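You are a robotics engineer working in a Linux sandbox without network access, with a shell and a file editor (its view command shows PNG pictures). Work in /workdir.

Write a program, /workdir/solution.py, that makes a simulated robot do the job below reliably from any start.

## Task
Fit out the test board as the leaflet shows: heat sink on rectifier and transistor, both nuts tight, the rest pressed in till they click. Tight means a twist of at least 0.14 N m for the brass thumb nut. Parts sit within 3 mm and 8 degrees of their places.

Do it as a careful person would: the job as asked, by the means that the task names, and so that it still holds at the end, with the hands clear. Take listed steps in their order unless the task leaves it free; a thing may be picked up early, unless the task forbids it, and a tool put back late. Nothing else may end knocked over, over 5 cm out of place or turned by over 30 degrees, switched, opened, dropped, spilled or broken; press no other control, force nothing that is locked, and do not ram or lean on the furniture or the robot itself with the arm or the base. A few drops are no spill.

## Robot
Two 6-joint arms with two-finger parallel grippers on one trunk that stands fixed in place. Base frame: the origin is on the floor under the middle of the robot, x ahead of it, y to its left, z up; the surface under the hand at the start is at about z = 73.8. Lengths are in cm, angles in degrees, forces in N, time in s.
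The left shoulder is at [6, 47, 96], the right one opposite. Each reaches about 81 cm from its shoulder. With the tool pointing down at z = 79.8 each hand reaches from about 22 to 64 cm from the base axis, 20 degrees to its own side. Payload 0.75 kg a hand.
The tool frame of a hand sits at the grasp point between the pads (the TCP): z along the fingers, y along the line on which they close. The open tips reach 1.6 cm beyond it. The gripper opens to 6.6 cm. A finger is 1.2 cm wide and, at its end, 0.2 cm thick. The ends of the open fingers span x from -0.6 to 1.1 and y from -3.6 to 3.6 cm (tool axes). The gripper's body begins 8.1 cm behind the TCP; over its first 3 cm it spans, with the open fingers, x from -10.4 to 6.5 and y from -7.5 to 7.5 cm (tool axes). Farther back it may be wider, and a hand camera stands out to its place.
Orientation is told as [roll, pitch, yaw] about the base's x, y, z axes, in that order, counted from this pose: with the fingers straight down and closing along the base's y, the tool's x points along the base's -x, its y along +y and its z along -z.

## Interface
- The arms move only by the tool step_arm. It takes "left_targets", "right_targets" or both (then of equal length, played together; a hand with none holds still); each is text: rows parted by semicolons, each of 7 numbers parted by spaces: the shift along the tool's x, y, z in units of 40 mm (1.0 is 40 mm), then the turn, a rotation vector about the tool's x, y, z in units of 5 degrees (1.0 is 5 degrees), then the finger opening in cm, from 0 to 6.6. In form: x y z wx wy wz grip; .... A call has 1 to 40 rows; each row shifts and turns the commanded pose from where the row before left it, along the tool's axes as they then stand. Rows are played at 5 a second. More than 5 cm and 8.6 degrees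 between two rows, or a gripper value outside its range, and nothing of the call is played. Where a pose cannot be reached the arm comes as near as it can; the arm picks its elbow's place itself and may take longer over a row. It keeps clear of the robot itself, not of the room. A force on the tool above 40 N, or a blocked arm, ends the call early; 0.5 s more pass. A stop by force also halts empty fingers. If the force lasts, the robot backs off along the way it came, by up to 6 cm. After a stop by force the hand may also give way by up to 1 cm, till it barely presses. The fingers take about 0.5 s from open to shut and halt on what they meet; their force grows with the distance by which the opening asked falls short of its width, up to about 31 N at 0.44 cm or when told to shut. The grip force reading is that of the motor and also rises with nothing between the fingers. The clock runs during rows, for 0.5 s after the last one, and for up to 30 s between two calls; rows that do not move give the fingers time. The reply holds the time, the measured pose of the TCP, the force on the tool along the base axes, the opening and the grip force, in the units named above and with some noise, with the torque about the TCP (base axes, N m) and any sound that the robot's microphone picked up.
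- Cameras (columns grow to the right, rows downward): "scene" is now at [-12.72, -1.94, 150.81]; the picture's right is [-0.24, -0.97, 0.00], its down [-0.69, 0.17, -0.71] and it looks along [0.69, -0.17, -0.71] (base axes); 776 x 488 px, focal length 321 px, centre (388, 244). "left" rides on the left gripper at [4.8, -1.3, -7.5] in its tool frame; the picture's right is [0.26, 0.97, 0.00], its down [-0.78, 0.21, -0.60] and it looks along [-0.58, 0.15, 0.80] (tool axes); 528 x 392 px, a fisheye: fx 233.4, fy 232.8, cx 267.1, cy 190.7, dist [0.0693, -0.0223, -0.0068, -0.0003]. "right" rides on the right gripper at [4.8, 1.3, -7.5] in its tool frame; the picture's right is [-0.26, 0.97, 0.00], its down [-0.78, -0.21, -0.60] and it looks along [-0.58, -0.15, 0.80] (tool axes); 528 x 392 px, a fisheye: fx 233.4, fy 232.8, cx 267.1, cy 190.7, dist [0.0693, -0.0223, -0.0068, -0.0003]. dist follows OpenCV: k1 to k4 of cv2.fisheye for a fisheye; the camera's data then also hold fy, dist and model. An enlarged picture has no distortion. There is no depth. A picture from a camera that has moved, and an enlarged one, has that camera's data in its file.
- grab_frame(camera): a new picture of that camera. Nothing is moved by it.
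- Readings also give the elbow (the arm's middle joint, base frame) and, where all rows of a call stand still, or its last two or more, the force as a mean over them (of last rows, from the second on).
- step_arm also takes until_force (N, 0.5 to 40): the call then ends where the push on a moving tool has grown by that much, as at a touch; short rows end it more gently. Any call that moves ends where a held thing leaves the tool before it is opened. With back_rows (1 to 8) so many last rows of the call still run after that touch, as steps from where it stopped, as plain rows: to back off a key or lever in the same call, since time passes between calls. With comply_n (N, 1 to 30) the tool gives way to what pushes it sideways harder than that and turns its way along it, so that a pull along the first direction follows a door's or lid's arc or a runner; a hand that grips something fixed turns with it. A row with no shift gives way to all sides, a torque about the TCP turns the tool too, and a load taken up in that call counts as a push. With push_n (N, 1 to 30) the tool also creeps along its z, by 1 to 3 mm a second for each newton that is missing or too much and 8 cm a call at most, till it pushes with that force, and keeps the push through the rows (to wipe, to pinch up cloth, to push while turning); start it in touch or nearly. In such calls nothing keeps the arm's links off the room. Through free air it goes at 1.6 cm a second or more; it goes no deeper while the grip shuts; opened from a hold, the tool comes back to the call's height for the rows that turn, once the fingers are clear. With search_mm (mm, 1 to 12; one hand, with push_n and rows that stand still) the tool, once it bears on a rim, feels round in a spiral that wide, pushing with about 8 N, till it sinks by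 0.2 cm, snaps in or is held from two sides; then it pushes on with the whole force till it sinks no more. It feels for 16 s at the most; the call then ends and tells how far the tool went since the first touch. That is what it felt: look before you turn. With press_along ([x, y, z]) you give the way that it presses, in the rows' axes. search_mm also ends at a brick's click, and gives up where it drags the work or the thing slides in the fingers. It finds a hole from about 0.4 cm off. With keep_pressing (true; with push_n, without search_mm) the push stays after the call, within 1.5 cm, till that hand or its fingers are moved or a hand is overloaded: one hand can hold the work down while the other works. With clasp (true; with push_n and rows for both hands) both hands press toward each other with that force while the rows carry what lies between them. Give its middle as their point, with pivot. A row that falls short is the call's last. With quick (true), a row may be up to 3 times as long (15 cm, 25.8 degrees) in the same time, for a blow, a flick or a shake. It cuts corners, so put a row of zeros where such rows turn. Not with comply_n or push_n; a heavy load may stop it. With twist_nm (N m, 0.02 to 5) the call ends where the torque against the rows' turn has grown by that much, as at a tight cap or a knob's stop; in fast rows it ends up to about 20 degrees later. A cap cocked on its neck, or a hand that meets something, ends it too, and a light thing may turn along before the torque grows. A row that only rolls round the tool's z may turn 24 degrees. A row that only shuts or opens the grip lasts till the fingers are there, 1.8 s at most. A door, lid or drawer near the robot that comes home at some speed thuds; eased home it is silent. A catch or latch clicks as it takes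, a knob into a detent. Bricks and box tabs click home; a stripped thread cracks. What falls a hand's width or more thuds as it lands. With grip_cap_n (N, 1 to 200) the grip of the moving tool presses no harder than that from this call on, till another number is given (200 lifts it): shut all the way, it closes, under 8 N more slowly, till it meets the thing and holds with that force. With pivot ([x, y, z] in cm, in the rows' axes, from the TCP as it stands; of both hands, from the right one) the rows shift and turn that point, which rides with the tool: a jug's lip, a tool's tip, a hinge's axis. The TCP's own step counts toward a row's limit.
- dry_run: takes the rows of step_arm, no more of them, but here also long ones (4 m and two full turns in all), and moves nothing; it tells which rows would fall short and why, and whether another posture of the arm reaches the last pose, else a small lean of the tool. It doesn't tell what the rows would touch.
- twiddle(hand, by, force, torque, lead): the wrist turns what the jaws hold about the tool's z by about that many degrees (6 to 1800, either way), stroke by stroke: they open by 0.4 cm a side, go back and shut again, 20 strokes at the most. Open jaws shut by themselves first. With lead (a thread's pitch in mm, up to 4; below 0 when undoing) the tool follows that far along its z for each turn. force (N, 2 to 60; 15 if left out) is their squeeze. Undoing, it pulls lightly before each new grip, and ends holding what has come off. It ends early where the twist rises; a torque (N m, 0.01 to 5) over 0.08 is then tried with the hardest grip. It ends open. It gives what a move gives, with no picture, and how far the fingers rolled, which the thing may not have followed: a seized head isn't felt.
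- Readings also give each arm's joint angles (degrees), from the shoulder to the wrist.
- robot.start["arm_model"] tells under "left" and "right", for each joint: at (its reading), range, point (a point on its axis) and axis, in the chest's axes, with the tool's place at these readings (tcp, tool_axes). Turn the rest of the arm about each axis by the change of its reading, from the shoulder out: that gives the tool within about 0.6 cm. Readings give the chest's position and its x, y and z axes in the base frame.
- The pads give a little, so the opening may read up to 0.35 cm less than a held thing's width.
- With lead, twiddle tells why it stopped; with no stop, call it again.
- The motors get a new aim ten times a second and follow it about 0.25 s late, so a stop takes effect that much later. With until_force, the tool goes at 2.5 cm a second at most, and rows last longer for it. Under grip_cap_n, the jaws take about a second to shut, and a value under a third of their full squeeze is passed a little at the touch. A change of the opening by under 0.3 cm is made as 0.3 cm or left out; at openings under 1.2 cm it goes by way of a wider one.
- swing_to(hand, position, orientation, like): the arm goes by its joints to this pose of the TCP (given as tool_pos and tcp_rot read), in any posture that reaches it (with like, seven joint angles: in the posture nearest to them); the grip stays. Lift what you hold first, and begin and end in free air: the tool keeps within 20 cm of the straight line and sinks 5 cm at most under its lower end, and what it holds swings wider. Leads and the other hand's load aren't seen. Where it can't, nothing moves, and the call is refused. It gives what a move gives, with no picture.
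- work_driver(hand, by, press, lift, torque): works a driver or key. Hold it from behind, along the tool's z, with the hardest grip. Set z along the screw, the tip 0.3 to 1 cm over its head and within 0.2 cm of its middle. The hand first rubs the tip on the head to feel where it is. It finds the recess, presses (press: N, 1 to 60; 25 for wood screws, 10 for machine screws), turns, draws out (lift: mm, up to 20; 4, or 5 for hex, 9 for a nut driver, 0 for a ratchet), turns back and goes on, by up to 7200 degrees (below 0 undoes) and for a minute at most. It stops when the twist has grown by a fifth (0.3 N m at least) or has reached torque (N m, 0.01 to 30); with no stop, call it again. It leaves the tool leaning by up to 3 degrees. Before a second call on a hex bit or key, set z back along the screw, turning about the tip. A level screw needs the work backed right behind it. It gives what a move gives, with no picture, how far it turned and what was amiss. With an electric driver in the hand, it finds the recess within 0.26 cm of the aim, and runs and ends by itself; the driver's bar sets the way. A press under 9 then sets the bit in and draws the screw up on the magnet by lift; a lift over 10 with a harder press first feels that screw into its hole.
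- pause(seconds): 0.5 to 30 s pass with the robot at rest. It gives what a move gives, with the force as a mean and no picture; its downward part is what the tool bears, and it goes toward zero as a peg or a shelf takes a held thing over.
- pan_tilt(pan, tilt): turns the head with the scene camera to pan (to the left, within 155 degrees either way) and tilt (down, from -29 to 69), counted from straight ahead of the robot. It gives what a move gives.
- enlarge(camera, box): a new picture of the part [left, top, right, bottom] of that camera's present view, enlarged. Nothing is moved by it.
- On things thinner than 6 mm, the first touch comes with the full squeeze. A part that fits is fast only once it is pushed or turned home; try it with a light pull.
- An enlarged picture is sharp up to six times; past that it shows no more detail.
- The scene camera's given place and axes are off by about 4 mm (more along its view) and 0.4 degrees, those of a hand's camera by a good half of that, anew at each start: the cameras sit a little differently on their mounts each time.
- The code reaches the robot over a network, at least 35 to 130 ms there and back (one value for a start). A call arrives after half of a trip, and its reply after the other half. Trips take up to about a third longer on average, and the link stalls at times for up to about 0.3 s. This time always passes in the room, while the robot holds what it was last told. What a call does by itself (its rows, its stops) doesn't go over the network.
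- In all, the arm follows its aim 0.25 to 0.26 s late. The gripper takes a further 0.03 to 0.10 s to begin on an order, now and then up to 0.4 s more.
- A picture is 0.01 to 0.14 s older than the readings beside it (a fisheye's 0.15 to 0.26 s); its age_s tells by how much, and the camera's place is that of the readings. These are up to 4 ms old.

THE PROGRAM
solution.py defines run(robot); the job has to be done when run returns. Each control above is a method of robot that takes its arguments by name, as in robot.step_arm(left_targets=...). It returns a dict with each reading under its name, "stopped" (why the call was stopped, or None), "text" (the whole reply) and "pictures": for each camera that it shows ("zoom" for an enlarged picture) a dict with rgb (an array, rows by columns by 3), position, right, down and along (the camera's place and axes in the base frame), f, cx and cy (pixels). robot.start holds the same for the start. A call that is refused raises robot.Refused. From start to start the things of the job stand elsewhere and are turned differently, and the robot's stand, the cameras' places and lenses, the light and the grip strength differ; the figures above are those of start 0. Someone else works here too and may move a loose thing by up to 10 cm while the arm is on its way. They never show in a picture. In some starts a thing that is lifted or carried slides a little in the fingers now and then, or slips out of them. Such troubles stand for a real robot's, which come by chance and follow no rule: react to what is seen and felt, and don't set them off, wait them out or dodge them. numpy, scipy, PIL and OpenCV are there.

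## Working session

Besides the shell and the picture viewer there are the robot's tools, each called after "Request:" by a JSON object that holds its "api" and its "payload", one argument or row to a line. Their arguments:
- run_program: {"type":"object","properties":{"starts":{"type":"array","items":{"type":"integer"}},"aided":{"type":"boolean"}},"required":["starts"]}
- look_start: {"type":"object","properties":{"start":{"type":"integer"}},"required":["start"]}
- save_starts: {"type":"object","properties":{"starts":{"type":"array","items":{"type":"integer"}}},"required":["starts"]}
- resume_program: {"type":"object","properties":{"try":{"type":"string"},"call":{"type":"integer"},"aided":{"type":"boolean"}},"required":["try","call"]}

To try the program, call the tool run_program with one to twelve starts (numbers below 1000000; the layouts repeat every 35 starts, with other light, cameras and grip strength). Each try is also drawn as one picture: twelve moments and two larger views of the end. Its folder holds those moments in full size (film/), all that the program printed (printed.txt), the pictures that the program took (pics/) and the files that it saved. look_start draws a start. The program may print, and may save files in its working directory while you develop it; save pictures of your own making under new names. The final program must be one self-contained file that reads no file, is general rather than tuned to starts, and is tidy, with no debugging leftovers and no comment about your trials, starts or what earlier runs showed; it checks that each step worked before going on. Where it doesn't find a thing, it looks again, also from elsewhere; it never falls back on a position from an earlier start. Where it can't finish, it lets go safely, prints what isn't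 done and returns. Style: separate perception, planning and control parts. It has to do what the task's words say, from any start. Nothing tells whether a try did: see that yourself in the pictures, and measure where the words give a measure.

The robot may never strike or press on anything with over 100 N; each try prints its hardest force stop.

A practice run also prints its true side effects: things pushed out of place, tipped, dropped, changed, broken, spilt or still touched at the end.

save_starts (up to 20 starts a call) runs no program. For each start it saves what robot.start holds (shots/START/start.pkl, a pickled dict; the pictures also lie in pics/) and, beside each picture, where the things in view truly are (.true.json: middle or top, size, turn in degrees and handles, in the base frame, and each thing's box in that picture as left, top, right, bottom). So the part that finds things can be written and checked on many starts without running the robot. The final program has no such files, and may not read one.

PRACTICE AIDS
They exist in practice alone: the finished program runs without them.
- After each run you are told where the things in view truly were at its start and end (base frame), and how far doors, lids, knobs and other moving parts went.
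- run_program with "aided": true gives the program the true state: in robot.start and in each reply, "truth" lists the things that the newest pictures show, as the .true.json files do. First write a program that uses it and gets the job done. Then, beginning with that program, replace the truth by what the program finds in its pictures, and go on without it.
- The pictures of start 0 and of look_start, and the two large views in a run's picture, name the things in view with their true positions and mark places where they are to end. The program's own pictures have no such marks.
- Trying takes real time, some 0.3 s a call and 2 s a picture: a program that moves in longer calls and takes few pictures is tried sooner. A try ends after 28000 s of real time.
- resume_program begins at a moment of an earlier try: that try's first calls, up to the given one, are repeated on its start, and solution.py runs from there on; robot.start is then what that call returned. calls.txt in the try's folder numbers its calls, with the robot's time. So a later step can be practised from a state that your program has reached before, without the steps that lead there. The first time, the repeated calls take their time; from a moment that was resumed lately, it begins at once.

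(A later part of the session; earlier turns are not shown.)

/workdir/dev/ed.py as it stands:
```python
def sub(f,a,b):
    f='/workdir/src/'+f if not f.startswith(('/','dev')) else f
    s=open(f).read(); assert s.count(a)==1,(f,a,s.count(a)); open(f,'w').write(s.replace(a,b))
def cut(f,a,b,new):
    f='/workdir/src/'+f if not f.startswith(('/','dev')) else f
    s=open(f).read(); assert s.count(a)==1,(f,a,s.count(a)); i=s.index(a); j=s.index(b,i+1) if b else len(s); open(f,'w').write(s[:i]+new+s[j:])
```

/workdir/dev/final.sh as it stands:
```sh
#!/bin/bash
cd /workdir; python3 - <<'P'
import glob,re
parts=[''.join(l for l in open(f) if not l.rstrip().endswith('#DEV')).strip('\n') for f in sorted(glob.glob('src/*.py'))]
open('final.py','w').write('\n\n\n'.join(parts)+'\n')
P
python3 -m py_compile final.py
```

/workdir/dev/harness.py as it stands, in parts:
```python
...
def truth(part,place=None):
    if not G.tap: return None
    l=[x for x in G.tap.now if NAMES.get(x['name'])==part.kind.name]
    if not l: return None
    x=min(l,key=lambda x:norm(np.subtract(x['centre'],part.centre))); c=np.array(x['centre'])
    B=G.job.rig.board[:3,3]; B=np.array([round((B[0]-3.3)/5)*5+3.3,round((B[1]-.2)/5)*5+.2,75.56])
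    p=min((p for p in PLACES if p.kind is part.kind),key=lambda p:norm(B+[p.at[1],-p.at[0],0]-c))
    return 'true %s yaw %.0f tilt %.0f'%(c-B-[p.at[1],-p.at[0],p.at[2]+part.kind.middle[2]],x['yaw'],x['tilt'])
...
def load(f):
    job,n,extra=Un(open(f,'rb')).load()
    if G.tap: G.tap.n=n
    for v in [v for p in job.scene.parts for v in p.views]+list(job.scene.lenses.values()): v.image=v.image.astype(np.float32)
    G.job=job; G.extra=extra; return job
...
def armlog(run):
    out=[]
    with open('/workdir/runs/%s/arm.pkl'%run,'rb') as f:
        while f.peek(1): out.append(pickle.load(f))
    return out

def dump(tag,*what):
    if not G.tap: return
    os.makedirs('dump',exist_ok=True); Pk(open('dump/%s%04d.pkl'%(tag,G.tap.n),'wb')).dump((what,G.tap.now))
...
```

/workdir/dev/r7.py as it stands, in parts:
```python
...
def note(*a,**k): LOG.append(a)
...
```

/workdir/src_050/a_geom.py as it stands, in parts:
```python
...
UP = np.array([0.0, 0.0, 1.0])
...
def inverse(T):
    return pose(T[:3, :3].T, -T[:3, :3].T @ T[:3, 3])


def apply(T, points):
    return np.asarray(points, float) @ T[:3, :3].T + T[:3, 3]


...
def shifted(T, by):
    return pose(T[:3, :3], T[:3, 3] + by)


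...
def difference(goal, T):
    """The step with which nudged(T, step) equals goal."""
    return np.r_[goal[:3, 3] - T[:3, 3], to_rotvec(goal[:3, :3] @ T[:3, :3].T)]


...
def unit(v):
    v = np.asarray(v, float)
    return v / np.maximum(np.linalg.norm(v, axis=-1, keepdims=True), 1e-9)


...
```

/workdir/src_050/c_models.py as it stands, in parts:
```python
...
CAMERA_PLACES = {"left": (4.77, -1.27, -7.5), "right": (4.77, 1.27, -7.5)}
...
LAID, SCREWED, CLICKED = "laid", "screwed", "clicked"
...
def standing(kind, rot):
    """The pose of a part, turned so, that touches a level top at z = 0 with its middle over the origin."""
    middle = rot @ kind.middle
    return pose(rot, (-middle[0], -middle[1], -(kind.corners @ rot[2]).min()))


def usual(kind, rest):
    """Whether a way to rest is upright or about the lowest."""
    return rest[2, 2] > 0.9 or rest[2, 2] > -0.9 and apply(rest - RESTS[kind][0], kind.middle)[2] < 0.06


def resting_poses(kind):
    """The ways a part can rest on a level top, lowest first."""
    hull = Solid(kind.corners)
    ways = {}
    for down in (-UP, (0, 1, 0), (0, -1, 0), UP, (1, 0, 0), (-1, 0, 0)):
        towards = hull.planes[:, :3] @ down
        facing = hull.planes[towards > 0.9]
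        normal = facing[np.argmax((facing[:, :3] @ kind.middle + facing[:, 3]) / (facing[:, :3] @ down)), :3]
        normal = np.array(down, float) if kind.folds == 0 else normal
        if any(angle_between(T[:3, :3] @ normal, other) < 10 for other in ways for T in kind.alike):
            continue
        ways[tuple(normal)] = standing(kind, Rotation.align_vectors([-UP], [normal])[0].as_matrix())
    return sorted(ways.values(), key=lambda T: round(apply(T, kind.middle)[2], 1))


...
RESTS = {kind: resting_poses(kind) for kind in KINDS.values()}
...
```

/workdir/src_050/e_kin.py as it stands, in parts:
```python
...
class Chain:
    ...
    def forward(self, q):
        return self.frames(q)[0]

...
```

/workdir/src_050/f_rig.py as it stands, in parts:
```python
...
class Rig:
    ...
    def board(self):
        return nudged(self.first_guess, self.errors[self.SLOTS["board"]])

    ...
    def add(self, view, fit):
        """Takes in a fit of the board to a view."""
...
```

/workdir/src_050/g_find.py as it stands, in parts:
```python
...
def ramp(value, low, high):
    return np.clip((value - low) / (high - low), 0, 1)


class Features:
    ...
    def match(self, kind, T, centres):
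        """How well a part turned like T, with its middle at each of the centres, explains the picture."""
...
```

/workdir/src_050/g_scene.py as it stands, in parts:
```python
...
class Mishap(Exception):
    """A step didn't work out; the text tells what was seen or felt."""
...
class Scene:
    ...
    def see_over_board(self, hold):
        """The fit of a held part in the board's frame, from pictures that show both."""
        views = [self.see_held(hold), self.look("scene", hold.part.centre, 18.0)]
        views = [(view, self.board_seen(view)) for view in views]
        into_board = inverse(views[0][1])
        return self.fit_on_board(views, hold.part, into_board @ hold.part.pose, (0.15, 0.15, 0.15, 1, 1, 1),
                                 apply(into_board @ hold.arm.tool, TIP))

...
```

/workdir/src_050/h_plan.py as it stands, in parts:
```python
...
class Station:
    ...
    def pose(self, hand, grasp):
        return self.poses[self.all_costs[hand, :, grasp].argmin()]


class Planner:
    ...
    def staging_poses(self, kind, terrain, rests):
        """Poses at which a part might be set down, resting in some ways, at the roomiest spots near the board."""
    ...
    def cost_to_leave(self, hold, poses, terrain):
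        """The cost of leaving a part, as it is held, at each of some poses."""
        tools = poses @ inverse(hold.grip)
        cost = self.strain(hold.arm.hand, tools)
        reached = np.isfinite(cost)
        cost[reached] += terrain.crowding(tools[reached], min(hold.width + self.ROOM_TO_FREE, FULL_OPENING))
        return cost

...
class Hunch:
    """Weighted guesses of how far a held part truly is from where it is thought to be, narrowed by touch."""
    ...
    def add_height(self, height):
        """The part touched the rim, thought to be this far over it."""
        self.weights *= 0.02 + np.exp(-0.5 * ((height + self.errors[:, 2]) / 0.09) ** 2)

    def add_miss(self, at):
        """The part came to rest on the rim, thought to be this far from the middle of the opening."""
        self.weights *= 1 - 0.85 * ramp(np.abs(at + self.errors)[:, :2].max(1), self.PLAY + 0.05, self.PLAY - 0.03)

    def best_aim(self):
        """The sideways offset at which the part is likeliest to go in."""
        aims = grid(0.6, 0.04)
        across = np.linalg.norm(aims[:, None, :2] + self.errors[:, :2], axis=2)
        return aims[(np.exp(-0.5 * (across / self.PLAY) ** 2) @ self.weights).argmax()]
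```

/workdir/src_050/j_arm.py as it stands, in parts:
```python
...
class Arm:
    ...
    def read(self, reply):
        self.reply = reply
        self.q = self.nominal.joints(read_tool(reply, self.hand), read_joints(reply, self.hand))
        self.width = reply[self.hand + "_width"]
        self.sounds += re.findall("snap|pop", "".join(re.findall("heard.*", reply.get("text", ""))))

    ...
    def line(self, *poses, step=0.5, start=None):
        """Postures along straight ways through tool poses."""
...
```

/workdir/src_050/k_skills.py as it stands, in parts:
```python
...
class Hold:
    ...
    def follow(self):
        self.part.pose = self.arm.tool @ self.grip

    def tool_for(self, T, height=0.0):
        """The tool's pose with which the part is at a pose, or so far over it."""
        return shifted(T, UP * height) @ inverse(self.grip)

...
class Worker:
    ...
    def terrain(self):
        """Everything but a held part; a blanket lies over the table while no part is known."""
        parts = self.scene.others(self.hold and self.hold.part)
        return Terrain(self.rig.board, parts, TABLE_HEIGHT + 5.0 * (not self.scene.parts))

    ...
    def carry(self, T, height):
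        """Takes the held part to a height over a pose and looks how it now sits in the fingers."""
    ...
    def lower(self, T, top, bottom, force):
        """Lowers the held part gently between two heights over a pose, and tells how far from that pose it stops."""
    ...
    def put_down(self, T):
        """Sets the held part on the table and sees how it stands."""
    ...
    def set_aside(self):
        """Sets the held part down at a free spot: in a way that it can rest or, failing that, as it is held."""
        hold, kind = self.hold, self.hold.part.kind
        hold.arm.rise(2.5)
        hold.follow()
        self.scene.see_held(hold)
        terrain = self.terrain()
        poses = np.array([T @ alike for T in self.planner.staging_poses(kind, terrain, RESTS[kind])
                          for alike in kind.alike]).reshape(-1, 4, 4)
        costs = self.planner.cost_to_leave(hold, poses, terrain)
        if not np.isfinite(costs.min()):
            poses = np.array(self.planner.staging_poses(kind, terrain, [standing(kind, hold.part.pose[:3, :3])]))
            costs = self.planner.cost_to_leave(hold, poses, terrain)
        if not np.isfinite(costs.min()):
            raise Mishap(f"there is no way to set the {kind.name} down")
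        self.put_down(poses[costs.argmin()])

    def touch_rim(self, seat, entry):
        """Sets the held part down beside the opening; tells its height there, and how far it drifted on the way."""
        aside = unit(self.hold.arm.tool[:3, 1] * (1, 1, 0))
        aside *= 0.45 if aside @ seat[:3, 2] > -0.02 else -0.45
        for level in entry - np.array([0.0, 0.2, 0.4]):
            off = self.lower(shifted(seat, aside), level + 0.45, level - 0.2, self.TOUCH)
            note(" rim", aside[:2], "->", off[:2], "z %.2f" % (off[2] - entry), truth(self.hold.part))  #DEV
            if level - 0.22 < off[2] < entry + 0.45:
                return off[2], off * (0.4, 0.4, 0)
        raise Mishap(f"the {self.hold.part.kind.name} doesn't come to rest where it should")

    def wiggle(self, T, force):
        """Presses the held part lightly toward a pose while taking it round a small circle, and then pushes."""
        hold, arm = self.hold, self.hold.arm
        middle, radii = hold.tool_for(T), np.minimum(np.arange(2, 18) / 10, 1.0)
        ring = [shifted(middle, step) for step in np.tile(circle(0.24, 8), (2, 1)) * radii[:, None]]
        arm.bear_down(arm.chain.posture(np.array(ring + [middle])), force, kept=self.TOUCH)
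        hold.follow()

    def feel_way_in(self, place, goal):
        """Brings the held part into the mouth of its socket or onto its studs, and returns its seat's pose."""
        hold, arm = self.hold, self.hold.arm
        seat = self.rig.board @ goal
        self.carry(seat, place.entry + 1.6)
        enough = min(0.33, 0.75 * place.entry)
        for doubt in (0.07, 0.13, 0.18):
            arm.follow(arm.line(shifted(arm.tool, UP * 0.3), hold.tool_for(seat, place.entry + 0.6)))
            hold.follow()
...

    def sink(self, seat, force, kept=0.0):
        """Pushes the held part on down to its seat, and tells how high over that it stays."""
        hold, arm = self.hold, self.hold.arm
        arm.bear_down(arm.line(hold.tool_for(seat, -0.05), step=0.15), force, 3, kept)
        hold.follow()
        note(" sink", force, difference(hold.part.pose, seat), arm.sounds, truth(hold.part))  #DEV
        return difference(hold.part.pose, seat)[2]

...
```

```bash
cd /workdir && for r in 499 493 492 490; do echo == $r; grep -n -B7 -A1 "MISHAP" runs/050_start$r/log.txt | grep -v -E "board (left|right|scene|part)|CHECKPOINT" | cut -d- -f2- | cut -c1-170; done
```

```text
== 499
1029 in place? choke 0 [0.84 0.71 0.76 0.71 0.74] [0.68 0.76 0.71 0.78 0.90] [-0.04  0.02  0.01 -0.80 -0.38  0.37] true [0.00 0.00 0.14] yaw 91 tilt 0
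1033   <step_arm> stopped in row 9 (right hand): the force on the tool passed its limit at 40 N (the readings are from after the stop); the commanded pose is now the meas
466:1033 MISHAP the right arm stopped: stopped in row 9 (right hand): the force on the tool passed its limit at 40 N (the readings are from after the stop); the commanded
-
1106   on [-0.36 -0.14] drop 0.04 true [-0.70 -0.10  0.54] yaw -91 tilt 2
1107  peck [0.04 0.00] -> [-0.11 -0.07] drop 0.08 [ 0.32 -0.09 -0.21] true [-0.40  0.00  0.54] yaw -90 tilt 2
1108   on [-0.35 -0.18] drop 0.05 true [-0.70 -0.10  0.54] yaw -91 tilt 2
1109  peck [0.04 0.00] -> [-0.08  0.04] drop 0.04 [ 0.41 -0.30 -0.18] true [-0.40  0.10  0.54] yaw -90 tilt 2
1110   on [-0.40 -0.12] drop 0.06 true [-0.70 -0.10  0.54] yaw -91 tilt 2
1111  peck [0.04 0.00] -> [-0.10 -0.14] drop 0.05 [ 0.13 -0.03 -0.22] true [-0.40 -0.10  0.54] yaw -90 tilt 2
1112   on [-0.52 -0.20] drop 0.07 true [-0.80 -0.10  0.54] yaw -90 tilt 2
554:1112 MISHAP the transformer didn't go into its place ['advance', 'bring', 'click', 'set_in', 'feel_way_in']
== 493
260 nut height 0.1024705761968503 0.08375000000000019
263 NUT seen -8.6 h 0.084
263 ratchet left 64.6875 2.8 lean 24 tilt 0 elbow 35
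271 stroke miss [ 0.00  0.02 -0.02] end [ 0.03  0.05 -0.03  0.24] w 1.99 Mz 0.08 h 0.530 
274   <step_arm> stopped in row 3 (left hand): the held thing left the tool; the commanded pose is now the measured one 
179:274 MISHAP the left arm stopped: stopped in row 3 (left hand): the held thing left the tool; the commanded pose is now the measured one ['advance', '_tn2', 'tighten_n
-
334 stroke miss [ 0.19 -0.03  0.09] end [ 0.12 -0.12  0.27  0.07] w 1.99 Mz 0.09 h 0.401 
338 stroke miss [-0.08  0.09 -0.05] end [ 0.01  0.10 -0.04 -0.03] w 1.99 Mz 0.09 h 0.386 
344 stroke miss [ 0.08 -0.07  0.07] end [ 0.05 -0.02  0.04  0.03] w 1.95 Mz 0.07 h 0.372 
348 stroke miss [ 0.10 -0.01 -0.02] end [ 0.08 -0.07 -0.03  0.17] w 1.95 Mz 0.12 h 0.357 
355 stroke miss [-0.15 -0.10 -0.25] end [ 0.05  0.02 -0.26  0.05] w 1.95 Mz 0.13 h 0.343 
359 stroke miss [-0.01  0.06  0.07] end [0.03 0.09 0.05 0.01] w 1.99 Mz 0.08 h 0.329 
363 stroke miss [-0.02 -0.08  0.04] end [0.06 0.03 0.03 0.01] w 1.99 Mz 0.11 h 0.314 
219:370 MISHAP the fingers don't find the nut on its stud ['advance', '_tn2', 'tighten_nuts', 'run_down', 'stroke']
-
381 seen relay [42.61 -8.39 74.70] 0.48 0.5
381 survey: missing []
381 ratchet left 64.6875 2.8 lean 24 tilt 0 elbow 35
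388 stroke miss [ 0.07  0.03 -0.05] end [-0.00 -0.03 -0.07  0.27] w 1.99 Mz 0.14 h 0.300 
395 stroke miss [-0.07  0.08 -0.43] end [-0.02  0.07  0.05  0.01] w 1.95 Mz 0.04 h 0.286 
399 stroke miss [-0.02 -0.11  0.10] end [-0.05  0.11 -0.20  0.26] w 1.95 Mz 0.1 h 0.271 
247:406 MISHAP the fingers don't find the nut on its stud ['advance', '_tn2', 'tighten_nuts', 'run_down', 'stroke']
== 492
48 examine transistor merit 0.70 sup 0.92 sure 1.0 [-0.04  0.02  0.03] back 0.00 0.37
48   flat 0.88 tilt 1.5 False true [-8.20 17.50 -1.76] yaw 55 tilt 0
48 plan transistor left final cost 8.1 w 4.2 lean 50 50 room 21 0
50 examine transistor merit 0.56 sup 0.95 sure 0.8 [0.11 0.05 0.08] back 0.89 
50   flat 0.95 tilt 0.3 False true [-8.20 17.50 -1.76] yaw 55 tilt 0
51 arrive [-0.09  0.01  0.09] [-0.16  0.08  0.02]
52 width 8.0 2.35 4.24 9.0
28:53 MISHAP the fingers closed to 2.4 cm on the transistor ['advance', 'bring', 'pick']
-
132 in place? rectifier 1 [0.80 0.96 0.57 0.72 0.77] [0.78 0.70 0.51 0.53 0.46] [ 0.23 -0.06  0.21 -0.08 -7.46 -0.61] true [ 0.00 -0.20  0.24] yaw -1 tilt 8
110:132 MISHAP the rectifier isn't seen in its place ['advance', 'bring', 'lay', 'check_seat']
== 490
137 examine nut merit 0.80 sup 0.94 sure 9.0 [-0.13 -0.11  0.05] back 0.00 
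137   flat 0.94 tilt 2.2 False
137 plan nut left final cost 1.7 w 2.1 lean 20 20 room 13 14
139 examine nut merit 0.84 sup 0.98 sure 9.0 [-0.05 -0.08  0.02] back 0.94 
139   flat 0.98 tilt 1.8 False
141 arrive [ 0.42 -0.01  0.31] [-0.33 -0.53  0.62]
110:141 MISHAP the fingers didn't get down around the nut ['advance', 'bring', 'pick']
-
846   <step_arm>  heard: snap
846  top 21.0 [ 0.07  0.03 -0.27  0.26  0.37 -0.36] ['snap'] true [0.00 0.00 0.04] yaw 90 tilt 1
850 examine transformer merit 0.56 sup 0.90 sure 9.0 [-0.03  0.22 -0.10] back 0.00 
850   flat 0.89 tilt 0.3 False true [-7.20 -9.20 -1.76] yaw 125 tilt 0
850 plan transformer right final cost 2.5 w 2.4 lean 30 30 room 12 6
852 examine transformer merit 0.03 sup 0.17 sure 9.0 [0.24 0.59 0.29] back 0.00 
407:852 MISHAP the transformer isn't where it was seen ['advance', 'bring', 'pick', '_examine', 'examine']
```

```bash
cd /workdir && grep -v -E "board (left|right|scene|part)| seen " runs/050_start499/log.txt | awk '$1>=985 && $1<=1104' | cut -c1-175; sed -n 1028,1036p runs/050_start499/calls.txt
```

```text
985   on [-0.04  0.14] drop 0.04 true [-0.40 -0.10  0.54] yaw 90 tilt 2
986  peck [ 0.00 -0.04] -> [0.03 0.14] drop 0.03 [ 0.40 -0.28  0.32] true [-0.40 -0.10  0.54] yaw 90 tilt 1
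987   on [0.02 0.18] drop 0.04 true [-0.40 -0.10  0.54] yaw 90 tilt 2
988  peck [-0.04 -0.04] -> [-0.01  0.08] drop -0.01 [0.22 0.03 0.20] true [-0.40 -0.20  0.64] yaw 90 tilt 2
989   on [0.01 0.14] drop 0.03 true [-0.40 -0.10  0.54] yaw 91 tilt 3
990  peck [-0.04 -0.04] -> [-0.02  0.04] drop -0.02 [ 0.35 -0.05  0.55] true [-0.40 -0.20  0.64] yaw 91 tilt 3
991   on [0.12 0.01] drop 0.00 true [-0.30 -0.30  0.64] yaw 91 tilt 3
992  peck [-0.12 -0.08] -> [ 0.03 -0.03] drop -0.01 [ 0.36 -0.07  0.32] true [-0.40 -0.30  0.64] yaw 90 tilt 2
993   on [0.04 0.03] drop -0.00 true [-0.30 -0.20  0.64] yaw 90 tilt 3
995 in hand [-0.07 -0.05 -0.07 -0.01  0.10 -0.29] sup 0.90 len 22.8
996 on board choke [ 0.01 -0.00  0.00  0.00 -0.03  0.29] sd [0.04 0.09 0.03] sup 0.88 len 23.1 true [-0.30 -0.30  1.04] yaw 90 tilt 3
997  rim [-0.20  0.40] -> [0.12 0.03] z -0.19 true [-0.60  0.10  0.54] yaw 90 tilt 2
998  peck [0.04 0.00] -> [ 0.38 -0.09] drop -0.04 [ 0.22 -0.30  0.05] true [-0.10 -0.40  0.64] yaw 90 tilt 1
999   on [ 0.38 -0.20] drop -0.04 true [-0.10 -0.50  0.64] yaw 90 tilt 1
1000  peck [0.04 0.00] -> [0.02 0.01] drop -0.07 [ 0.34 -0.03  0.28] true [-0.50 -0.30  0.64] yaw 90 tilt 1
1001   on [0.23 0.03] drop -0.03 true [-0.30 -0.30  0.64] yaw 90 tilt 1
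1002  peck [-0.04  0.00] -> [-0.08  0.06] drop -0.03 [ 0.29 -0.05  0.32] true [-0.60 -0.20  0.64] yaw 90 tilt 1
1003   on [-0.03  0.00] drop -0.02 true [-0.50 -0.30  0.64] yaw 90 tilt 1
1004  peck [-0.16 -0.08] -> [-0.27 -0.02] drop -0.02 [0.17 0.08 0.33] true [-0.80 -0.30  0.64] yaw 90 tilt 1
1005   on [-0.16  0.01] drop -0.04 true [-0.70 -0.30  0.64] yaw 90 tilt 1
1006  peck [0.08 0.12] -> [0.06 0.22] drop -0.01 [0.39 0.01 0.46] true [-0.40 -0.10  0.54] yaw 90 tilt 1
1007   on [0.15 0.16] drop -0.02 true [-0.40 -0.10  0.54] yaw 90 tilt 2
1008  peck [-0.04 -0.16] -> [-0.11 -0.03] drop -0.06 [0.25 0.20 0.25] true [-0.60 -0.30  0.64] yaw 90 tilt 2
1009   on [ 0.02 -0.12] drop -0.04 true [-0.50 -0.40  0.64] yaw 90 tilt 1
1011 in hand [-0.08 -0.05 -0.07 -0.02 -0.03 -0.23] sup 0.92 len 22.8
1012 on board choke [ 0.01 -0.00  0.01  0.05  0.14  0.28] sd [0.04 0.09 0.03] sup 0.91 len 23.3 true [-0.40 -0.20  1.34] yaw 90 tilt 1
1013  rim [-0.20  0.40] -> [ 0.18 -0.15] z -0.09 true [-0.20  0.20  0.54] yaw 90 tilt 1
1014  peck [0.00 0.00] -> [ 0.08 -0.14] drop -0.04 [0.42 0.04 0.05] true [-0.10 -0.20  0.64] yaw 90 tilt 1
1015   on [ 0.01 -0.21] drop -0.04 true [-0.20 -0.30  0.64] yaw 90 tilt 1
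1016  peck [0.04 0.04] -> [-0.02  0.20] drop 0.00 [0.55 0.03 0.26] true [-0.20  0.10  0.54] yaw 90 tilt 1
1017   on [-0.06 -0.06] drop 0.29 true [-0.20 -0.10  0.34] yaw 90 tilt 7
1018  peck [0.16 0.08] -> [0.14 0.02] drop -0.00 [0.37 0.04 0.17] true [ 0.00 -0.10  0.54] yaw 90 tilt 8
1019   on [ 0.02 -0.04] drop 0.39 true [-0.10 -0.10  0.24] yaw 90 tilt 4
1020  sink 9.0 [ 0.03  0.02  0.14  0.52 -0.02  0.26] [] true [-0.10 -0.10  0.14] yaw 90 tilt 4
1021  sink 15.0 [ 0.07  0.01  0.15  0.27 -0.29  0.30] [] true [-0.10 -0.10  0.14] yaw 90 tilt 3
1022   <step_arm>  heard: snap
1022  sink 21.0 [ 0.09 -0.00  0.10  0.29 -0.11  0.37] ['snap'] true [-0.10  0.00  0.04] yaw 90 tilt 2
1024   <step_arm>  heard: pop
1029 in place? choke 0 [0.84 0.71 0.76 0.71 0.74] [0.68 0.76 0.71 0.78 0.90] [-0.04  0.02  0.01 -0.80 -0.38  0.37] true [0.00 0.00 0.14] yaw 91 tilt 0
1033   <step_arm> stopped in row 9 (right hand): the force on the tool passed its limit at 40 N (the readings are from after the stop); the commanded pose is now the measured 
1033 MISHAP the right arm stopped: stopped in row 9 (right hand): the force on the tool passed its limit at 40 N (the readings are from after the stop); the commanded pose is 
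1033 CHECKPOINT clock 2327 cpu 71 ['heat ', 'trans']
1047 survey: missing []
1049 examine choke merit 0.50 sup 0.90 sure 9.0 [-0.06  0.12 -0.04] back 0.00 
1049   flat 0.80 tilt 3.8 True true [0.00 0.00 0.14] yaw 90 tilt 0
1052   <step_arm>  heard: snap
1052  top 21.0 [-0.39  0.57 -0.04  0.08 -0.46  1.18] ['snap'] true [0.00 0.00 0.04] yaw 90 tilt 0
1054 CHECKPOINT clock 2372 cpu 80 ['trans', 'choke']
1056 examine transformer merit 0.57 sup 0.88 sure 9.0 [ 0.12 -0.01 -0.09] back 0.00 
1056   flat 0.87 tilt 0.2 False true [-10.70 -20.60  -1.76] yaw -37 tilt 0
1056 plan transformer right final cost 4.7 w 2.4 lean 50 50 room 22 2
1058 examine transformer merit 0.77 sup 0.95 sure 9.0 [-0.09  0.13  0.07] back 0.83 
1058   flat 0.95 tilt 0.6 False true [-10.70 -20.60  -1.76] yaw -37 tilt 0
1059 arrive [-0.10 -0.06 -0.07] [-0.14  0.39 -0.03]
1060 width 8.0 2.36 2.4 6.2
1061 width 200.0 2.28 2.4 28.7
1064 in hand [-0.14 -0.02  0.04  0.04 -2.41 -0.25] sup 0.92 len 19.1
1066 in hand [-0.10 -0.01 -0.03  0.00 -1.51 -0.16] sup 0.92 len 19.2
1067 on board transformer [ 0.00  0.01 -0.00  0.26 -0.04  0.09] sd [0.02 0.08 0.02] sup 0.92 len 19.2 true [-0.30 -0.10  1.04] yaw -90 tilt 2
1068  rim [-0.01  0.45] -> [0.06 0.11] z -0.06 true [-0.20  0.60  0.64] yaw -90 tilt 2
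1069  peck [0.00 0.00] -> [ 0.06 -0.05] drop 0.03 [ 0.34 -0.13 -0.07] true [-0.20  0.00  0.54] yaw -90 tilt 2
1070   on [-0.06 -0.08] drop 0.03 true [-0.30  0.00  0.54] yaw -90 tilt 2
1071  peck [0.12 0.00] -> [0.11 0.02] drop 0.04 [ 0.29 -0.04 -0.15] true [-0.20  0.00  0.54] yaw -91 tilt 2
1072   on [ 0.06 -0.17] drop 0.05 true [-0.20 -0.10  0.54] yaw -91 tilt 2
1073  peck [0.08 0.04] -> [0.08 0.03] drop 0.05 [ 0.21 -0.13 -0.18] true [-0.20  0.10  0.54] yaw -91 tilt 2
1074   on [-0.01 -0.03] drop 0.05 true [-0.30  0.00  0.54] yaw -90 tilt 2
1075  peck [0.20 0.00] -> [0.11 0.06] drop 0.02 [ 0.52 -0.13 -0.05] true [-0.20  0.10  0.54] yaw -90 tilt 2
1076   on [-0.01 -0.09] drop 0.06 true [-0.30 -0.10  0.54] yaw -91 tilt 2
1077  peck [0.20 0.00] -> [ 0.17 -0.11] drop 0.09 [ 0.43 -0.13 -0.10] true [-0.10 -0.10  0.54] yaw -90 tilt 2
1078   on [ 0.07 -0.17] drop 0.06 true [-0.20 -0.10  0.54] yaw -90 tilt 2
1079  peck [0.20 0.00] -> [0.03 0.08] drop 0.03 [ 0.36 -0.20  0.08] true [-0.30  0.10  0.54] yaw -90 tilt 2
1080   on [-0.12 -0.10] drop 0.07 true [-0.40  0.00  0.54] yaw -91 tilt 2
1082 in hand [-0.09 -0.01 -0.02  0.04 -0.78 -0.18] sup 0.93 len 19.2
1083 on board transformer [ 0.00  0.00  0.00  0.17 -0.14 -0.02] sd [0.02 0.08 0.02] sup 0.93 len 19.2 true [-0.30  0.00  1.44] yaw -90 tilt 2
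1084  rim [-0.00  0.45] -> [-0.03  0.09] z -0.07 true [-0.30  0.60  0.64] yaw -90 tilt 1
1085  peck [0.00 0.00] -> [-0.09 -0.12] drop 0.01 [ 0.19 -0.11 -0.40] true [-0.30 -0.10  0.54] yaw -91 tilt 1
1086   on [-0.21 -0.18] drop 0.02 true [-0.40 -0.10  0.54] yaw -90 tilt 1
1087  peck [0.04 0.00] -> [ 0.00 -0.06] drop 0.02 [ 0.43 -0.27 -0.22] true [-0.30  0.00  0.54] yaw -90 tilt 1
1088   on [-0.14 -0.19] drop 0.04 true [-0.40 -0.10  0.54] yaw -91 tilt 1
1089  peck [0.08 0.00] -> [ 0.22 -0.09] drop 0.17 [ 0.09 -0.46  0.15] true [0.00 0.00 0.44] yaw -90 tilt 1
1090   on [ 0.09 -0.21] drop 0.03 true [-0.20 -0.20  0.54] yaw -90 tilt 1
1091  peck [0.04 0.04] -> [-0.07  0.05] drop 0.01 [ 0.46 -0.22 -0.10] true [-0.30  0.10  0.54] yaw -90 tilt 1
1092   on [-0.28 -0.10] drop 0.07 true [-0.50  0.00  0.54] yaw -90 tilt 1
1093  peck [0.04 0.04] -> [-0.03 -0.03] drop 0.03 [ 0.25 -0.21 -0.17] true [-0.30  0.00  0.54] yaw -90 tilt 1
1094   on [-0.20 -0.16] drop 0.05 true [-0.40 -0.10  0.54] yaw -90 tilt 1
1095  peck [0.04 0.04] -> [-0.10  0.04] drop 0.02 [ 0.33 -0.14 -0.34] true [-0.40  0.10  0.54] yaw -90 tilt 1
1096   on [-0.29 -0.11] drop 0.05 true [-0.50 -0.10  0.54] yaw -90 tilt 2
1098 in hand [-0.10 -0.01 -0.03 -0.02 -1.39 -0.10] sup 0.90 len 19.2
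1099 on board transformer [ 0.00  0.01 -0.00  0.24  0.02  0.09] sd [0.02 0.08 0.02] sup 0.90 len 19.0 true [-0.60 -0.10  0.84] yaw -90 tilt 2
1100  rim [-0.00  0.45] -> [-0.15 -0.05] z -0.04 true [-0.50  0.50  0.64] yaw -90 tilt 2
1101  peck [0.00 0.00] -> [-0.06  0.03] drop 0.04 [ 0.48 -0.07 -0.13] true [-0.40  0.10  0.54] yaw -90 tilt 2
1102   on [-0.24 -0.17] drop 0.05 true [-0.60 -0.10  0.54] yaw -91 tilt 2
1103  peck [0.04 0.00] -> [-0.02 -0.04] drop 0.01 [ 0.46 -0.18 -0.21] true [-0.30  0.00  0.64] yaw -90 tilt 2
1104   on [-0.31 -0.05] drop 0.06 true [-0.60  0.00  0.54] yaw -90 tilt 2
1028 2312.1 s swing_to
1029 2312.1 s enlarge
1030 2321.3 s step_arm
1031 2323.1 s step_arm
1032 2324.9 s step_arm
1033 2327.3 s step_arm
1034 2329.1 s step_arm
1035 2331.9 s step_arm
1036 2332.7 s swing_to
```

```bash
cd /workdir && cat > dev/t5.py <<'E'
exec(open('/workdir/dev/lib.py').read())
import sys,re,collections
F=r'(-?\d+\.\d+)'
def vec(s): return np.array([float(x) for x in re.findall(F,s)])
rows=[]
for d in sorted(glob.glob('/workdir/runs/04[57]_start*')+glob.glob('/workdir/runs/050_start*')):
    if not os.path.exists(d+'/log.txt'): continue
    run=os.path.basename(d); A={a['n']:a for a in armlog(run)}
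    job=load(sorted(glob.glob(d+'/cp*.pkl'),key=os.path.getsize)[0]); cur=None
    for l in open(d+'/log.txt'):
        m=re.match(r'(\d+) on board ([a-z ]+) \[(.*?)\] sd \[(.*?)\] sup (\S+) len (\S+)(.*)',l)
        if m: cur=dict(run=run,n=int(m[1]),kind=m[2],sd=vec(m[4]),len=float(m[6]),pecks=[],board=job.rig.board[:3,3]); rows.append(cur)
        m=re.match(r'(\d+) +rim .* z (\S+)',l)
        if m and cur: cur['rim']=float(m[2])
        m=re.match(r'(\d+) +peck \[(.*?)\] -> \[(.*?)\] drop (\S+).* true \[(.*?)\]',l)
        if m and cur:
            a=A[int(m[1])]; ch=job.rig.chains[a['hand']]; T=ch.forward(a['q'])
            cur.update(T=T,hand=a['hand'],q=a['q'],out=unit((T[:3,3]-ch.shoulder)*(1,1,0)))
            cur['pecks'].append((vec(m[2]),vec(m[3]),float(m[4]),vec(m[5])))
rows=[r for r in rows if r['pecks']]
pickle.dump(rows,open('/tmp/pecks.pkl','wb')); print(len(rows))
E
OMP_NUM_THREADS=1 python3 dev/t5.py; cat > dev/t6.py <<'E'
import pickle,numpy as np
np.set_printoptions(suppress=True,precision=2,floatmode='fixed')
rows=pickle.load(open('/tmp/pecks.pkl','rb'))
seen=set(); R=[]
for r in rows:
    if (r['run'],r['kind']) in seen: continue
    seen.add((r['run'],r['kind'])); R.append(r)
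for r in R:
    p=[x for x in r['pecks'][:3]]; r['e']=np.mean([x[3][:2]-x[1] for x in p],0); r['lean']=np.degrees(np.arccos(-r['T'][2,2]))
    o=r['out'][:2]; r['rad']=r['e']@o; r['tan']=r['e']@[-o[1],o[0]]; r['head']=r['sd'][1]>1.5*r['sd'][2] and r['sd'][1]>r['sd'][0]
def show(name,S):
    if len(S)<3: return
    E=np.array([[*r['e'],r['rad'],r['tan']] for r in S]); print(name.ljust(26),len(S),'mean',E.mean(0),'sd',E.std(0),'big %.2f'%(np.abs(E[:,:2]).max(1)>0.22).mean())
print('columns x y radial tangential')
for h in ('left','right'):
  for lo,hi in ((0,15),(15,30),(30,44),(44,70)):
    for up in (1,-1): show('%s lean %d-%d xup %d'%(h,lo,hi,up),[r for r in R if r['hand']==h and lo<=r['lean']<hi and (r['T'][2,0]*up>0)])
for lo,hi in ((26,42),(42,50),(50,60),(60,80),(80,180)): show('elbow %d-%d'%(lo,hi),[r for r in R if lo<=r['q'][2]<hi])
for v in (0,1): show('head %d'%v,[r for r in R if r['head']==v])
E
python3 dev/t6.py; sed -n '/def see_over_board/,/^    def [a-z_]*(self/p' src/g_scene.py
```

```text
629
columns x y radial tangential
left lean 0-15 xup 1       44 mean [ 0.02 -0.03  0.04 -0.01] sd [0.06 0.05 0.07 0.04] big 0.00
left lean 0-15 xup -1      25 mean [ 0.07 -0.03  0.07  0.02] sd [0.08 0.04 0.07 0.06] big 0.04
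left lean 15-30 xup 1      38 mean [-0.48  0.16 -0.49 -0.12] sd [2.88 1.18 3.07 0.53] big 0.05
left lean 30-44 xup 1      43 mean [-0.03  0.00 -0.03 -0.02] sd [0.06 0.06 0.07 0.04] big 0.00
left lean 30-44 xup -1     4 mean [-0.09  0.10 -0.13  0.02] sd [0.09 0.06 0.09 0.06] big 0.00
left lean 44-70 xup 1      120 mean [-0.00  0.01 -0.01  0.00] sd [0.05 0.06 0.07 0.05] big 0.00
left lean 44-70 xup -1     28 mean [-0.05  0.02 -0.05 -0.01] sd [0.13 0.07 0.11 0.10] big 0.14
right lean 0-15 xup 1      29 mean [ 0.02  0.01  0.02 -0.01] sd [0.05 0.05 0.06 0.04] big 0.00
right lean 0-15 xup -1     3 mean [0.04 0.06 0.07 0.01] sd [0.08 0.08 0.02 0.11] big 0.00
right lean 15-30 xup 1     23 mean [ 0.02 -0.01  0.01 -0.02] sd [0.05 0.05 0.06 0.04] big 0.00
right lean 30-44 xup 1     29 mean [-0.03 -0.02 -0.03  0.00] sd [0.06 0.05 0.06 0.03] big 0.00
right lean 44-70 xup 1     69 mean [-0.01 -0.03 -0.03 -0.01] sd [0.07 0.06 0.06 0.07] big 0.01
right lean 44-70 xup -1    26 mean [-0.17 -0.03 -0.15  0.09] sd [0.10 0.08 0.11 0.06] big 0.35
elbow 26-42                14 mean [-0.07  0.01 -0.06  0.01] sd [0.09 0.07 0.07 0.09] big 0.07
elbow 42-50                129 mean [-0.02 -0.01 -0.02 -0.00] sd [0.08 0.06 0.08 0.05] big 0.01
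elbow 50-60                98 mean [-0.20  0.06 -0.21 -0.05] sd [1.81 0.74 1.93 0.34] big 0.09
elbow 60-80                140 mean [-0.01 -0.01 -0.02  0.00] sd [0.08 0.07 0.08 0.07] big 0.02
elbow 80-180               103 mean [ 0.00 -0.00  0.00  0.01] sd [0.07 0.06 0.08 0.04] big 0.03
head 0                     431 mean [-0.04  0.01 -0.05 -0.01] sd [0.87 0.36 0.93 0.17] big 0.01
head 1                     53 mean [-0.11 -0.01 -0.10  0.03] sd [0.13 0.07 0.12 0.10] big 0.23
    def see_over_board(self, hold):
        """The fit of a held part in the board's frame, from pictures that show both."""
        views = [self.see_held(hold), self.look("scene", hold.part.centre, 18.0)]
        views = [(view, self.board_seen(view)) for view in views]
        into_board = inverse(views[0][1])
        return self.fit_on_board(views, hold.part, into_board @ hold.part.pose, (0.15, 0.15, 0.15, 1, 1, 1),
                                 apply(into_board @ hold.arm.tool, TIP))

    def see_in_place(self, part, place, views):
```

```bash
cd /workdir && cat > dev/t7.py <<'E'
import glob,re,sys,collections,numpy as np
for pat in sys.argv[1:]:
    S=collections.defaultdict(list); mis=collections.Counter(); pops=0; tops=0
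    for d in sorted(glob.glob('/workdir/runs/%s_start*'%pat)):
        cur=None
        for l in open(d+'/log.txt'):
            m=re.match(r'(\d+) plan ([a-z ]+) (left|right) (\w+)',l)
            if m:
                cur=None
                if m[4]=='final':
                    k=m[2]; g='laid' if k in('rectifier','transistor') else k if k in('nut','heat sink') else 'can' if 'can' in k or k=='buzzer' else 'box'
                    cur=[0,0,0]; S[g].append(cur)
            elif cur and ' peck ' in l: cur[0]+=1
            elif cur and ' on board ' in l: cur[1]+=1
            elif cur and re.match(r'\d+ +top',l): cur[2]=1
            if 'MISHAP' in l: mis[re.sub(r'the (transistor|rectifier|heat sink|\w+ capacitor|\w+ can|choke|transformer|relay|buzzer|control card|fuse carrier|left|right)','X',l.split('MISHAP ')[1].split('[')[0])[:42]]+=1
            pops+='heard: pop' in l
    print(pat,'pops',pops,dict(mis))
    for g,v in sorted(S.items()):
        v=np.array([x for x in v if x[0]]); print('   ',g.ljust(10),len(v),'pecks %.2f'%v[:,0].mean(),'>6: %d'%(v[:,0]>6).sum(),'rounds %.2f'%v[:,1].mean(),'top %.2f'%v[:,2].mean())
E
python3 dev/t7.py 045 047 050
```

```text
045 pops 5 {"X isn't where it was seen ": 1, 'the fingers closed to 0.0 cm on X ': 1, "the fingers didn't get down around X ": 2, "X doesn't go down in its place ": 1, "X didn't go into its place ": 4, 'X arm stopped: stopped in row 26 (left han': 1, 'X has slipped ': 2, 'X has turned in the fingers ': 1, "X isn't seen in its place ": 2, 'X arm stopped: stopped in row 6 (right han': 1, 'X arm stopped: stopped in row 11 (right ha': 1}
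    box        111 pecks 2.32 >6: 9 rounds 1.11 top 0.07
    can        48 pecks 1.44 >6: 0 rounds 1.00 top 0.00
    heat sink  13 pecks 3.31 >6: 1 rounds 1.15 top 0.00
    laid       28 pecks 3.86 >6: 4 rounds 1.29 top 0.00
    nut        24 pecks 2.17 >6: 2 rounds 1.12 top 0.00
047 pops 3 {"X didn't go into its place ": 10, "X doesn't go down in its place ": 1, "the fingers don't find the nut on its stud": 8, "the nut isn't where it was seen ": 1}
    box        103 pecks 2.19 >6: 6 rounds 1.10 top 0.07
    can        44 pecks 1.18 >6: 0 rounds 1.00 top 0.02
    heat sink  13 pecks 1.69 >6: 0 rounds 1.15 top 0.00
    laid       30 pecks 5.50 >6: 9 rounds 1.50 top 0.00
    nut        24 pecks 1.04 >6: 0 rounds 1.00 top 0.00
050 pops 2 {"the fingers didn't get down around the nut": 1, "X isn't where it was seen ": 2, 'the fingers closed to 2.4 cm on X ': 1, "X isn't seen in its place ": 1, 'X arm stopped: stopped in row 3 (left hand': 1, "the fingers don't find the nut on its stud": 2, 'X arm stopped: stopped in row 9 (right han': 1, "X didn't go into its place ": 1, 'X has turned in the fingers ': 1, 'no heat sink is found ': 7}
    box        100 pecks 1.52 >6: 2 rounds 1.04 top 0.06
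    can        44 pecks 1.25 >6: 1 rounds 1.02 top 0.05
    heat sink  12 pecks 1.17 >6: 0 rounds 1.00 top 0.00
    laid       25 pecks 1.48 >6: 1 rounds 1.04 top 0.00
    nut        22 pecks 1.00 >6: 0 rounds 1.00 top 0.00
```

```bash
cd /workdir && cat > /tmp/e1.py <<'E'
exec(open('/workdir/dev/ed.py').read())
sub('c_models.py','''def resting_poses(kind):
    """The ways a part can rest on a level top, lowest first."""''','''def steady(kind, rest):
    """Whether a part that stands so has a foot wide enough for its height."""
    corners = apply(rest, kind.corners)
    return np.ptp(corners[corners[:, 2] < 0.12, :2], axis=0).min() > 0.54 * apply(rest, kind.middle)[2]


def resting_poses(kind):
    """The ways a part can rest steadily on a level top, lowest first."""''')
sub('c_models.py','''    return sorted(ways.values(), key=lambda T: round(apply(T, kind.middle)[2], 1))''',
'''    return sorted((T for T in ways.values() if steady(kind, T)), key=lambda T: round(apply(T, kind.middle)[2], 1))''')
cut('k_skills.py','''        poses = np.array([T @ alike for T in self.planner.staging_poses(kind, terrain, RESTS[kind])''','    def touch_rim','''        for rests in ([rest for rest in RESTS[kind] if usual(kind, rest)], RESTS[kind],
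                      [standing(kind, hold.part.pose[:3, :3])]):
            poses = np.array([T @ alike for T in self.planner.staging_poses(kind, terrain, rests)
                              for alike in kind.alike]).reshape(-1, 4, 4)
            costs = self.planner.cost_to_leave(hold, poses, terrain)
            if np.isfinite(costs).any():
                self.put_down(poses[costs.argmin()])
                return
        raise Mishap(f"there is no way to set the {kind.name} down")

''')
sub('h_plan.py','''    def add_miss(self, at):
        """The part came to rest on the rim, thought to be this far from the middle of the opening."""
        self.weights *= 1 - 0.85 * ramp(np.abs(at + self.errors)[:, :2].max(1), self.PLAY + 0.05, self.PLAY - 0.03)''',
'''    def add_miss(self, at, trust):
        """The part came to rest on the rim, thought to be this far from the middle of the opening."""
        self.weights *= 1 - trust * ramp(np.abs(at + self.errors)[:, :2].max(1), self.PLAY + 0.05, self.PLAY - 0.03)''')
cut('k_skills.py','    def feel_way_in(self','    def sink(self','''    def size_up(self, place, goal, doubt):
        """Looks at the held part just over its place; returns its seat's pose and a hunch of how far that is off."""
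        hold, arm = self.hold, self.hold.arm
        arm.follow(arm.line(shifted(arm.tool, UP * 0.3), hold.tool_for(self.rig.board @ goal, place.entry + 0.6)))
        hold.follow()
        fit = self.scene.see_over_board(hold)
        frame = hold.part.pose @ inverse(fit.pose)
        sight = unit(hold.part.centre - apply(arm.tool, CAMERA_PLACES[arm.hand]))
        return frame @ goal, Hunch(frame[:3, :3] @ fit.covariance[:3, :3] @ frame[:3, :3].T, sight, doubt)

    def feel_way_in(self, place, goal):
        """Brings the held part into the mouth of its socket or onto its studs, and returns its seat's pose."""
        hold = self.hold
        self.carry(self.rig.board @ goal, place.entry + 1.6)
        enough, misses = min(0.33, 0.75 * place.entry), []
        for doubt in (0.07, 0.13, 0.18):
            seat, hunch = self.size_up(place, goal, doubt)
            rim, drift = self.touch_rim(seat, place.entry)
            hunch.add_height(rim - place.entry + 0.04)
            for miss in misses:
                hunch.add_miss(miss, 0.25)
            for count in range(6):
                aim = hunch.best_aim()
                off = landing = self.lower(shifted(seat, aim - drift), rim + 0.4, rim - 0.12, self.TOUCH) + aim - drift
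                note(" peck", aim[:2], "->", off[:2], "drop %.2f" % (rim - off[2]), difference(hold.part.pose, seat)[3:], truth(hold.part, place))  #DEV
                if rim - off[2] < enough:
                    caught = rim - off[2] > 0.08
                    over = off if caught else (aim + off) / 2
                    self.wiggle(shifted(seat, over * (1, 1, 0) + UP * (rim - 0.3 - 0.15 * caught)),
                                self.NUDGE if caught and place.fixing == CLICKED else self.TOUCH)
                    off = difference(hold.part.pose, seat)[:3]
                    note("  on", off[:2], "drop %.2f" % (rim - off[2]), truth(hold.part, place))  #DEV
                    enough = max(0.2, enough - 0.04 * (count > 0 and rim - off[2] > 0.08))
                if rim - off[2] > enough:
                    return shifted(seat, off * (1, 1, 0) + UP * (rim - place.entry))
                for miss, trust in ((landing, 0.5 if rim - landing[2] > 0.08 else 0.85), (off, 0.7), (aim, 0.3)):
                    hunch.add_miss(miss, trust)
                misses += [landing, off]
                drift += (landing - aim) * (1, 1, 0) / (count + 3)
                rim = min(max(rim, off[2] - 0.1), place.entry + 0.3)
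        raise Mishap(f"the {hold.part.kind.name} didn't go into its place")

''')
E
python3 /tmp/e1.py; awk 'length>120 && !/#DEV$/' src/*.py; cat > /tmp/t.py <<'E'
exec(open('/workdir/dev/lib.py').read())
print({k.name:len(r) for k,r in RESTS.items()})
job=load('/workdir/runs/050_start505/cp131.pkl'); w=job.worker; hold=w.hold; kind=hold.part.kind; terrain=w.terrain()
for rests in ([rest for rest in RESTS[kind] if usual(kind, rest)], RESTS[kind],[standing(kind, hold.part.pose[:3, :3])]):
    poses = np.array([T @ alike for T in w.planner.staging_poses(kind, terrain, rests) for alike in kind.alike]).reshape(-1, 4, 4)
    c=w.planner.cost_to_leave(hold,poses,terrain); print(len(poses),c.min(),poses[c.argmin()][:3].round(2).tolist())
E
OMP_NUM_THREADS=1 python3 /tmp/t.py; sed -n '/^def examine\|    def examine/,/    def see_held/p' src/g_scene.py
```

```text
{'rectifier': 3, 'transistor': 4, 'heat sink': 3, 'nut': 3, 'transformer': 4, 'grey capacitor': 4, 'black capacitor': 4, 'choke': 3, 'purple can': 3, 'blue can': 3, 'relay': 4, 'yellow capacitor': 4, 'buzzer': 3, 'control card': 2, 'fuse carrier': 4}
30 1.2569060907898744 [[0.71, -0.71, 0.0, 42.33], [0.71, 0.71, 0.0, -0.28], [0.0, 0.0, 1.0, 73.8]]
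320 1.2569060907898744 [[0.71, -0.71, 0.0, 42.33], [0.71, 0.71, 0.0, -0.28], [0.0, 0.0, 1.0, 73.8]]
84 0.5062058862519033 [[0.01, -0.99, 0.15, 42.14], [0.99, -0.01, -0.12, -0.13], [0.12, 0.15, 0.98, 74.87]]
    def examine(self, part, view):
        """Corrects the pose of a loose part, and which end is its top, from a close view."""
        view, kind = self.screened(view, part), part.kind
        features = Features(view, part.centre, 0.5)
        height = part.corners[:, 2].min()
        height = height if height > TABLE_HEIGHT + 0.8 else FLOOR_GUESS
        options = [refined(features, kind, part.pose, 1.0)]
        if (not part.views or part.sureness < 0.9 or options[0].support < 0.8
                or norm(options[0].centre - part.centre) > 0.45):
            options += other_ways(features, kind, part.centre, height) + self.search_places(features, kind, part.centre)
        options = sorted(options, key=lambda sighting: -sighting.rank)[:4]
        seen = max(options, key=lambda sighting: sighting.rank * (1 + 2 * backing(part.views, sighting)))
        if backing(part.views, seen) < 0.5:
            part.views = []
        rivals = [rival for other in KINDS.values() if other.colour == kind.colour and other is not kind
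                  and not part.views and not part.sureness > 2 and abs(other.span - kind.span) < 1.0
                  for rival in other_ways(features, other, part.centre, height)]
        note("examine", kind.name, "merit %.2f sup %.2f sure %.1f" % (seen.merit, seen.least_support, seen.sureness), seen.centre - part.centre, "back %.2f" % backing(part.views, seen), max([round(r.merit, 2) for r in rivals], default=""), show=(view, kind, seen.pose))  #DEV
        if (seen.merit < 0.17 or seen.least_support < 0.5 or any(rival.merit > 1.2 * seen.merit for rival in rivals)
                or any(overlap(seen, other) for other in self.others(part) if other.place)):
            self.refuted.append((kind, part.centre))
            self.forget(part)
            raise NotThere(f"the {kind.name} isn't where it was seen")
        agreement = seen.pose[:3, 2] @ part.pose[:3, 2]
        sureness = seen.sureness + part.sureness * round(agreement) * (norm(seen.centre - part.centre) < 1.5)
        T = seen.pose @ kind.upended if sureness < 0 and kind.marked else seen.pose
        flat = fit_shape([view], kind.shape, laid_flat(kind, T), (0.3, 0.3, 0.15, 0.3, 0.3, 3), (0.2, 0.12, 0.08, 0.05),
                         pivot=seen.centre)
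        part.leaning = flat.support < seen.support - 0.07 or part.leaning and bool(part.views)
        note("  flat", "%.2f" % flat.support, "tilt %.1f" % norm(difference(laid_flat(kind, T), kind.levelled(T))[3:]), part.leaning, truth(part), quiet=1)  #DEV
        T, tilt = (T, 3.0) if part.leaning else (flat.pose, 0.2)
        part.views = part.views[-1:] + [view]
        if len(part.views) > 1:
            T = fit_shape(part.views, kind.shape, T, (1, 1, 0.25, tilt, tilt, 8), (0.3, 0.2, 0.12, 0.08),
                          pivot=seen.centre).pose
            T = fit_shape([view], kind.shape, T, (0.08, 0.08, 0.08, tilt / 4, tilt / 4, 0.7), (0.12, 0.08, 0.05),
                          pivot=seen.centre).pose
        part.pose, part.sureness, part.support = kind.levelled(T), abs(sureness), seen.support

    def board_seen(self, view):
        """The board's pose as a view shows it."""
        board = self.rig.board
        screened = view.behind([(part.pose, part.kind.solids, 0.1) for part in self.parts], board[:3, 3], 16.0)
        spread = (0.1, 0.1, 0.1, 0.1, 0.1, 0.2) if view.camera == "scene" else (0.25, 0.25, 0.15, 0.3, 0.3, 0.6)
        fit = fit_shape([screened], BOARD_SHAPE, board, spread, (0.4, 0.3, 0.2, 0.12, 0.08, 0.05, 0.05))
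        note("  board", view.camera, difference(fit.pose, board), "sup %.2f len %.0f" % (fit.support, fit.length), quiet=1)  #DEV
        return fit.pose if fit.support > 0.47 and fit.length > 5 else board

    def board_view(self, camera, point, size):
        """A view of a spot on the board, with the board's pose as it shows it."""
        view = self.look(camera, point, size)
        return view, self.board_seen(view)

    def board_overview(self):
        return self.board_view("scene", self.rig.board[:3, 3] + UP, 21.0)

    def fit_on_board(self, views, part, expected, spread, pivot=None):
        """The fit of a part, in the board's frame, to such views."""
        views = [self.screened(view, part).within(board) for view, board in views]
        fit = fit_shape(views, part.kind.with_lid, expected, spread, (0.3, 0.2, 0.12, 0.08, 0.05, 0.05), pivot=pivot)
        note("on board" if pivot is not None else "  board part", part.kind.name, difference(fit.pose, expected), "sd", np.sqrt(np.diag(fit.covariance))[:3], "sup %.2f len %.1f" % (fit.support, fit.length), truth(part), show=(views[-1], part.kind, fit.pose) if pivot is not None else None, quiet=pivot is None)  #DEV
        return fit

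    def see_held(self, hold):
```

```bash
cd /workdir && bash dev/final.sh && awk 'length>120' final.py; grep -n -i -E "note\(|truth|DEV|pickle|open\(" final.py; python3 -m pyflakes final.py 2>/dev/null | head; sed -n 1,40p final.py; cat > /tmp/t.py <<'E'
exec(open('/workdir/dev/lib.py').read())
job=load('/workdir/runs/050_start505/cp131.pkl'); w=job.worker
print(w.planner.cost_to_leave(w.hold,np.zeros((0,4,4)),w.terrain()))
E
OMP_NUM_THREADS=1 python3 /tmp/t.py 2>&1 | tail -2
```

```text
705:    spread holds the six standard deviations (cm, degrees) by which the pose may differ from the
"""Fits out the test board: finds the parts, plans grasps and regrasps, and builds it step by step.

Lengths are in cm and angles in degrees unless a name says otherwise; poses are 4x4 matrices.
"""
import contextlib
import copy
import itertools
import math
import re

import cv2
import numpy as np
from scipy.spatial import ConvexHull
from scipy.spatial.transform import Rotation

# =============================================================================================
# Geometry
# =============================================================================================

UP = np.array([0.0, 0.0, 1.0])


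def turn(axis, angle):
    """Rotation matrix about 'x', 'y' or 'z'."""
    c, s = math.cos(math.radians(angle)), math.sin(math.radians(angle))
    if axis == "x":
        return np.array([[1, 0, 0], [0, c, -s], [0, s, c]])
    if axis == "y":
        return np.array([[c, 0, s], [0, 1, 0], [-s, 0, c]])
    return np.array([[c, -s, 0], [s, c, 0], [0, 0, 1]])


def pose(rot=None, at=(0.0, 0.0, 0.0)):
    out = np.eye(4)
    if rot is not None:
        out[:3, :3] = rot
    out[:3, 3] = at
    return out


[]
```

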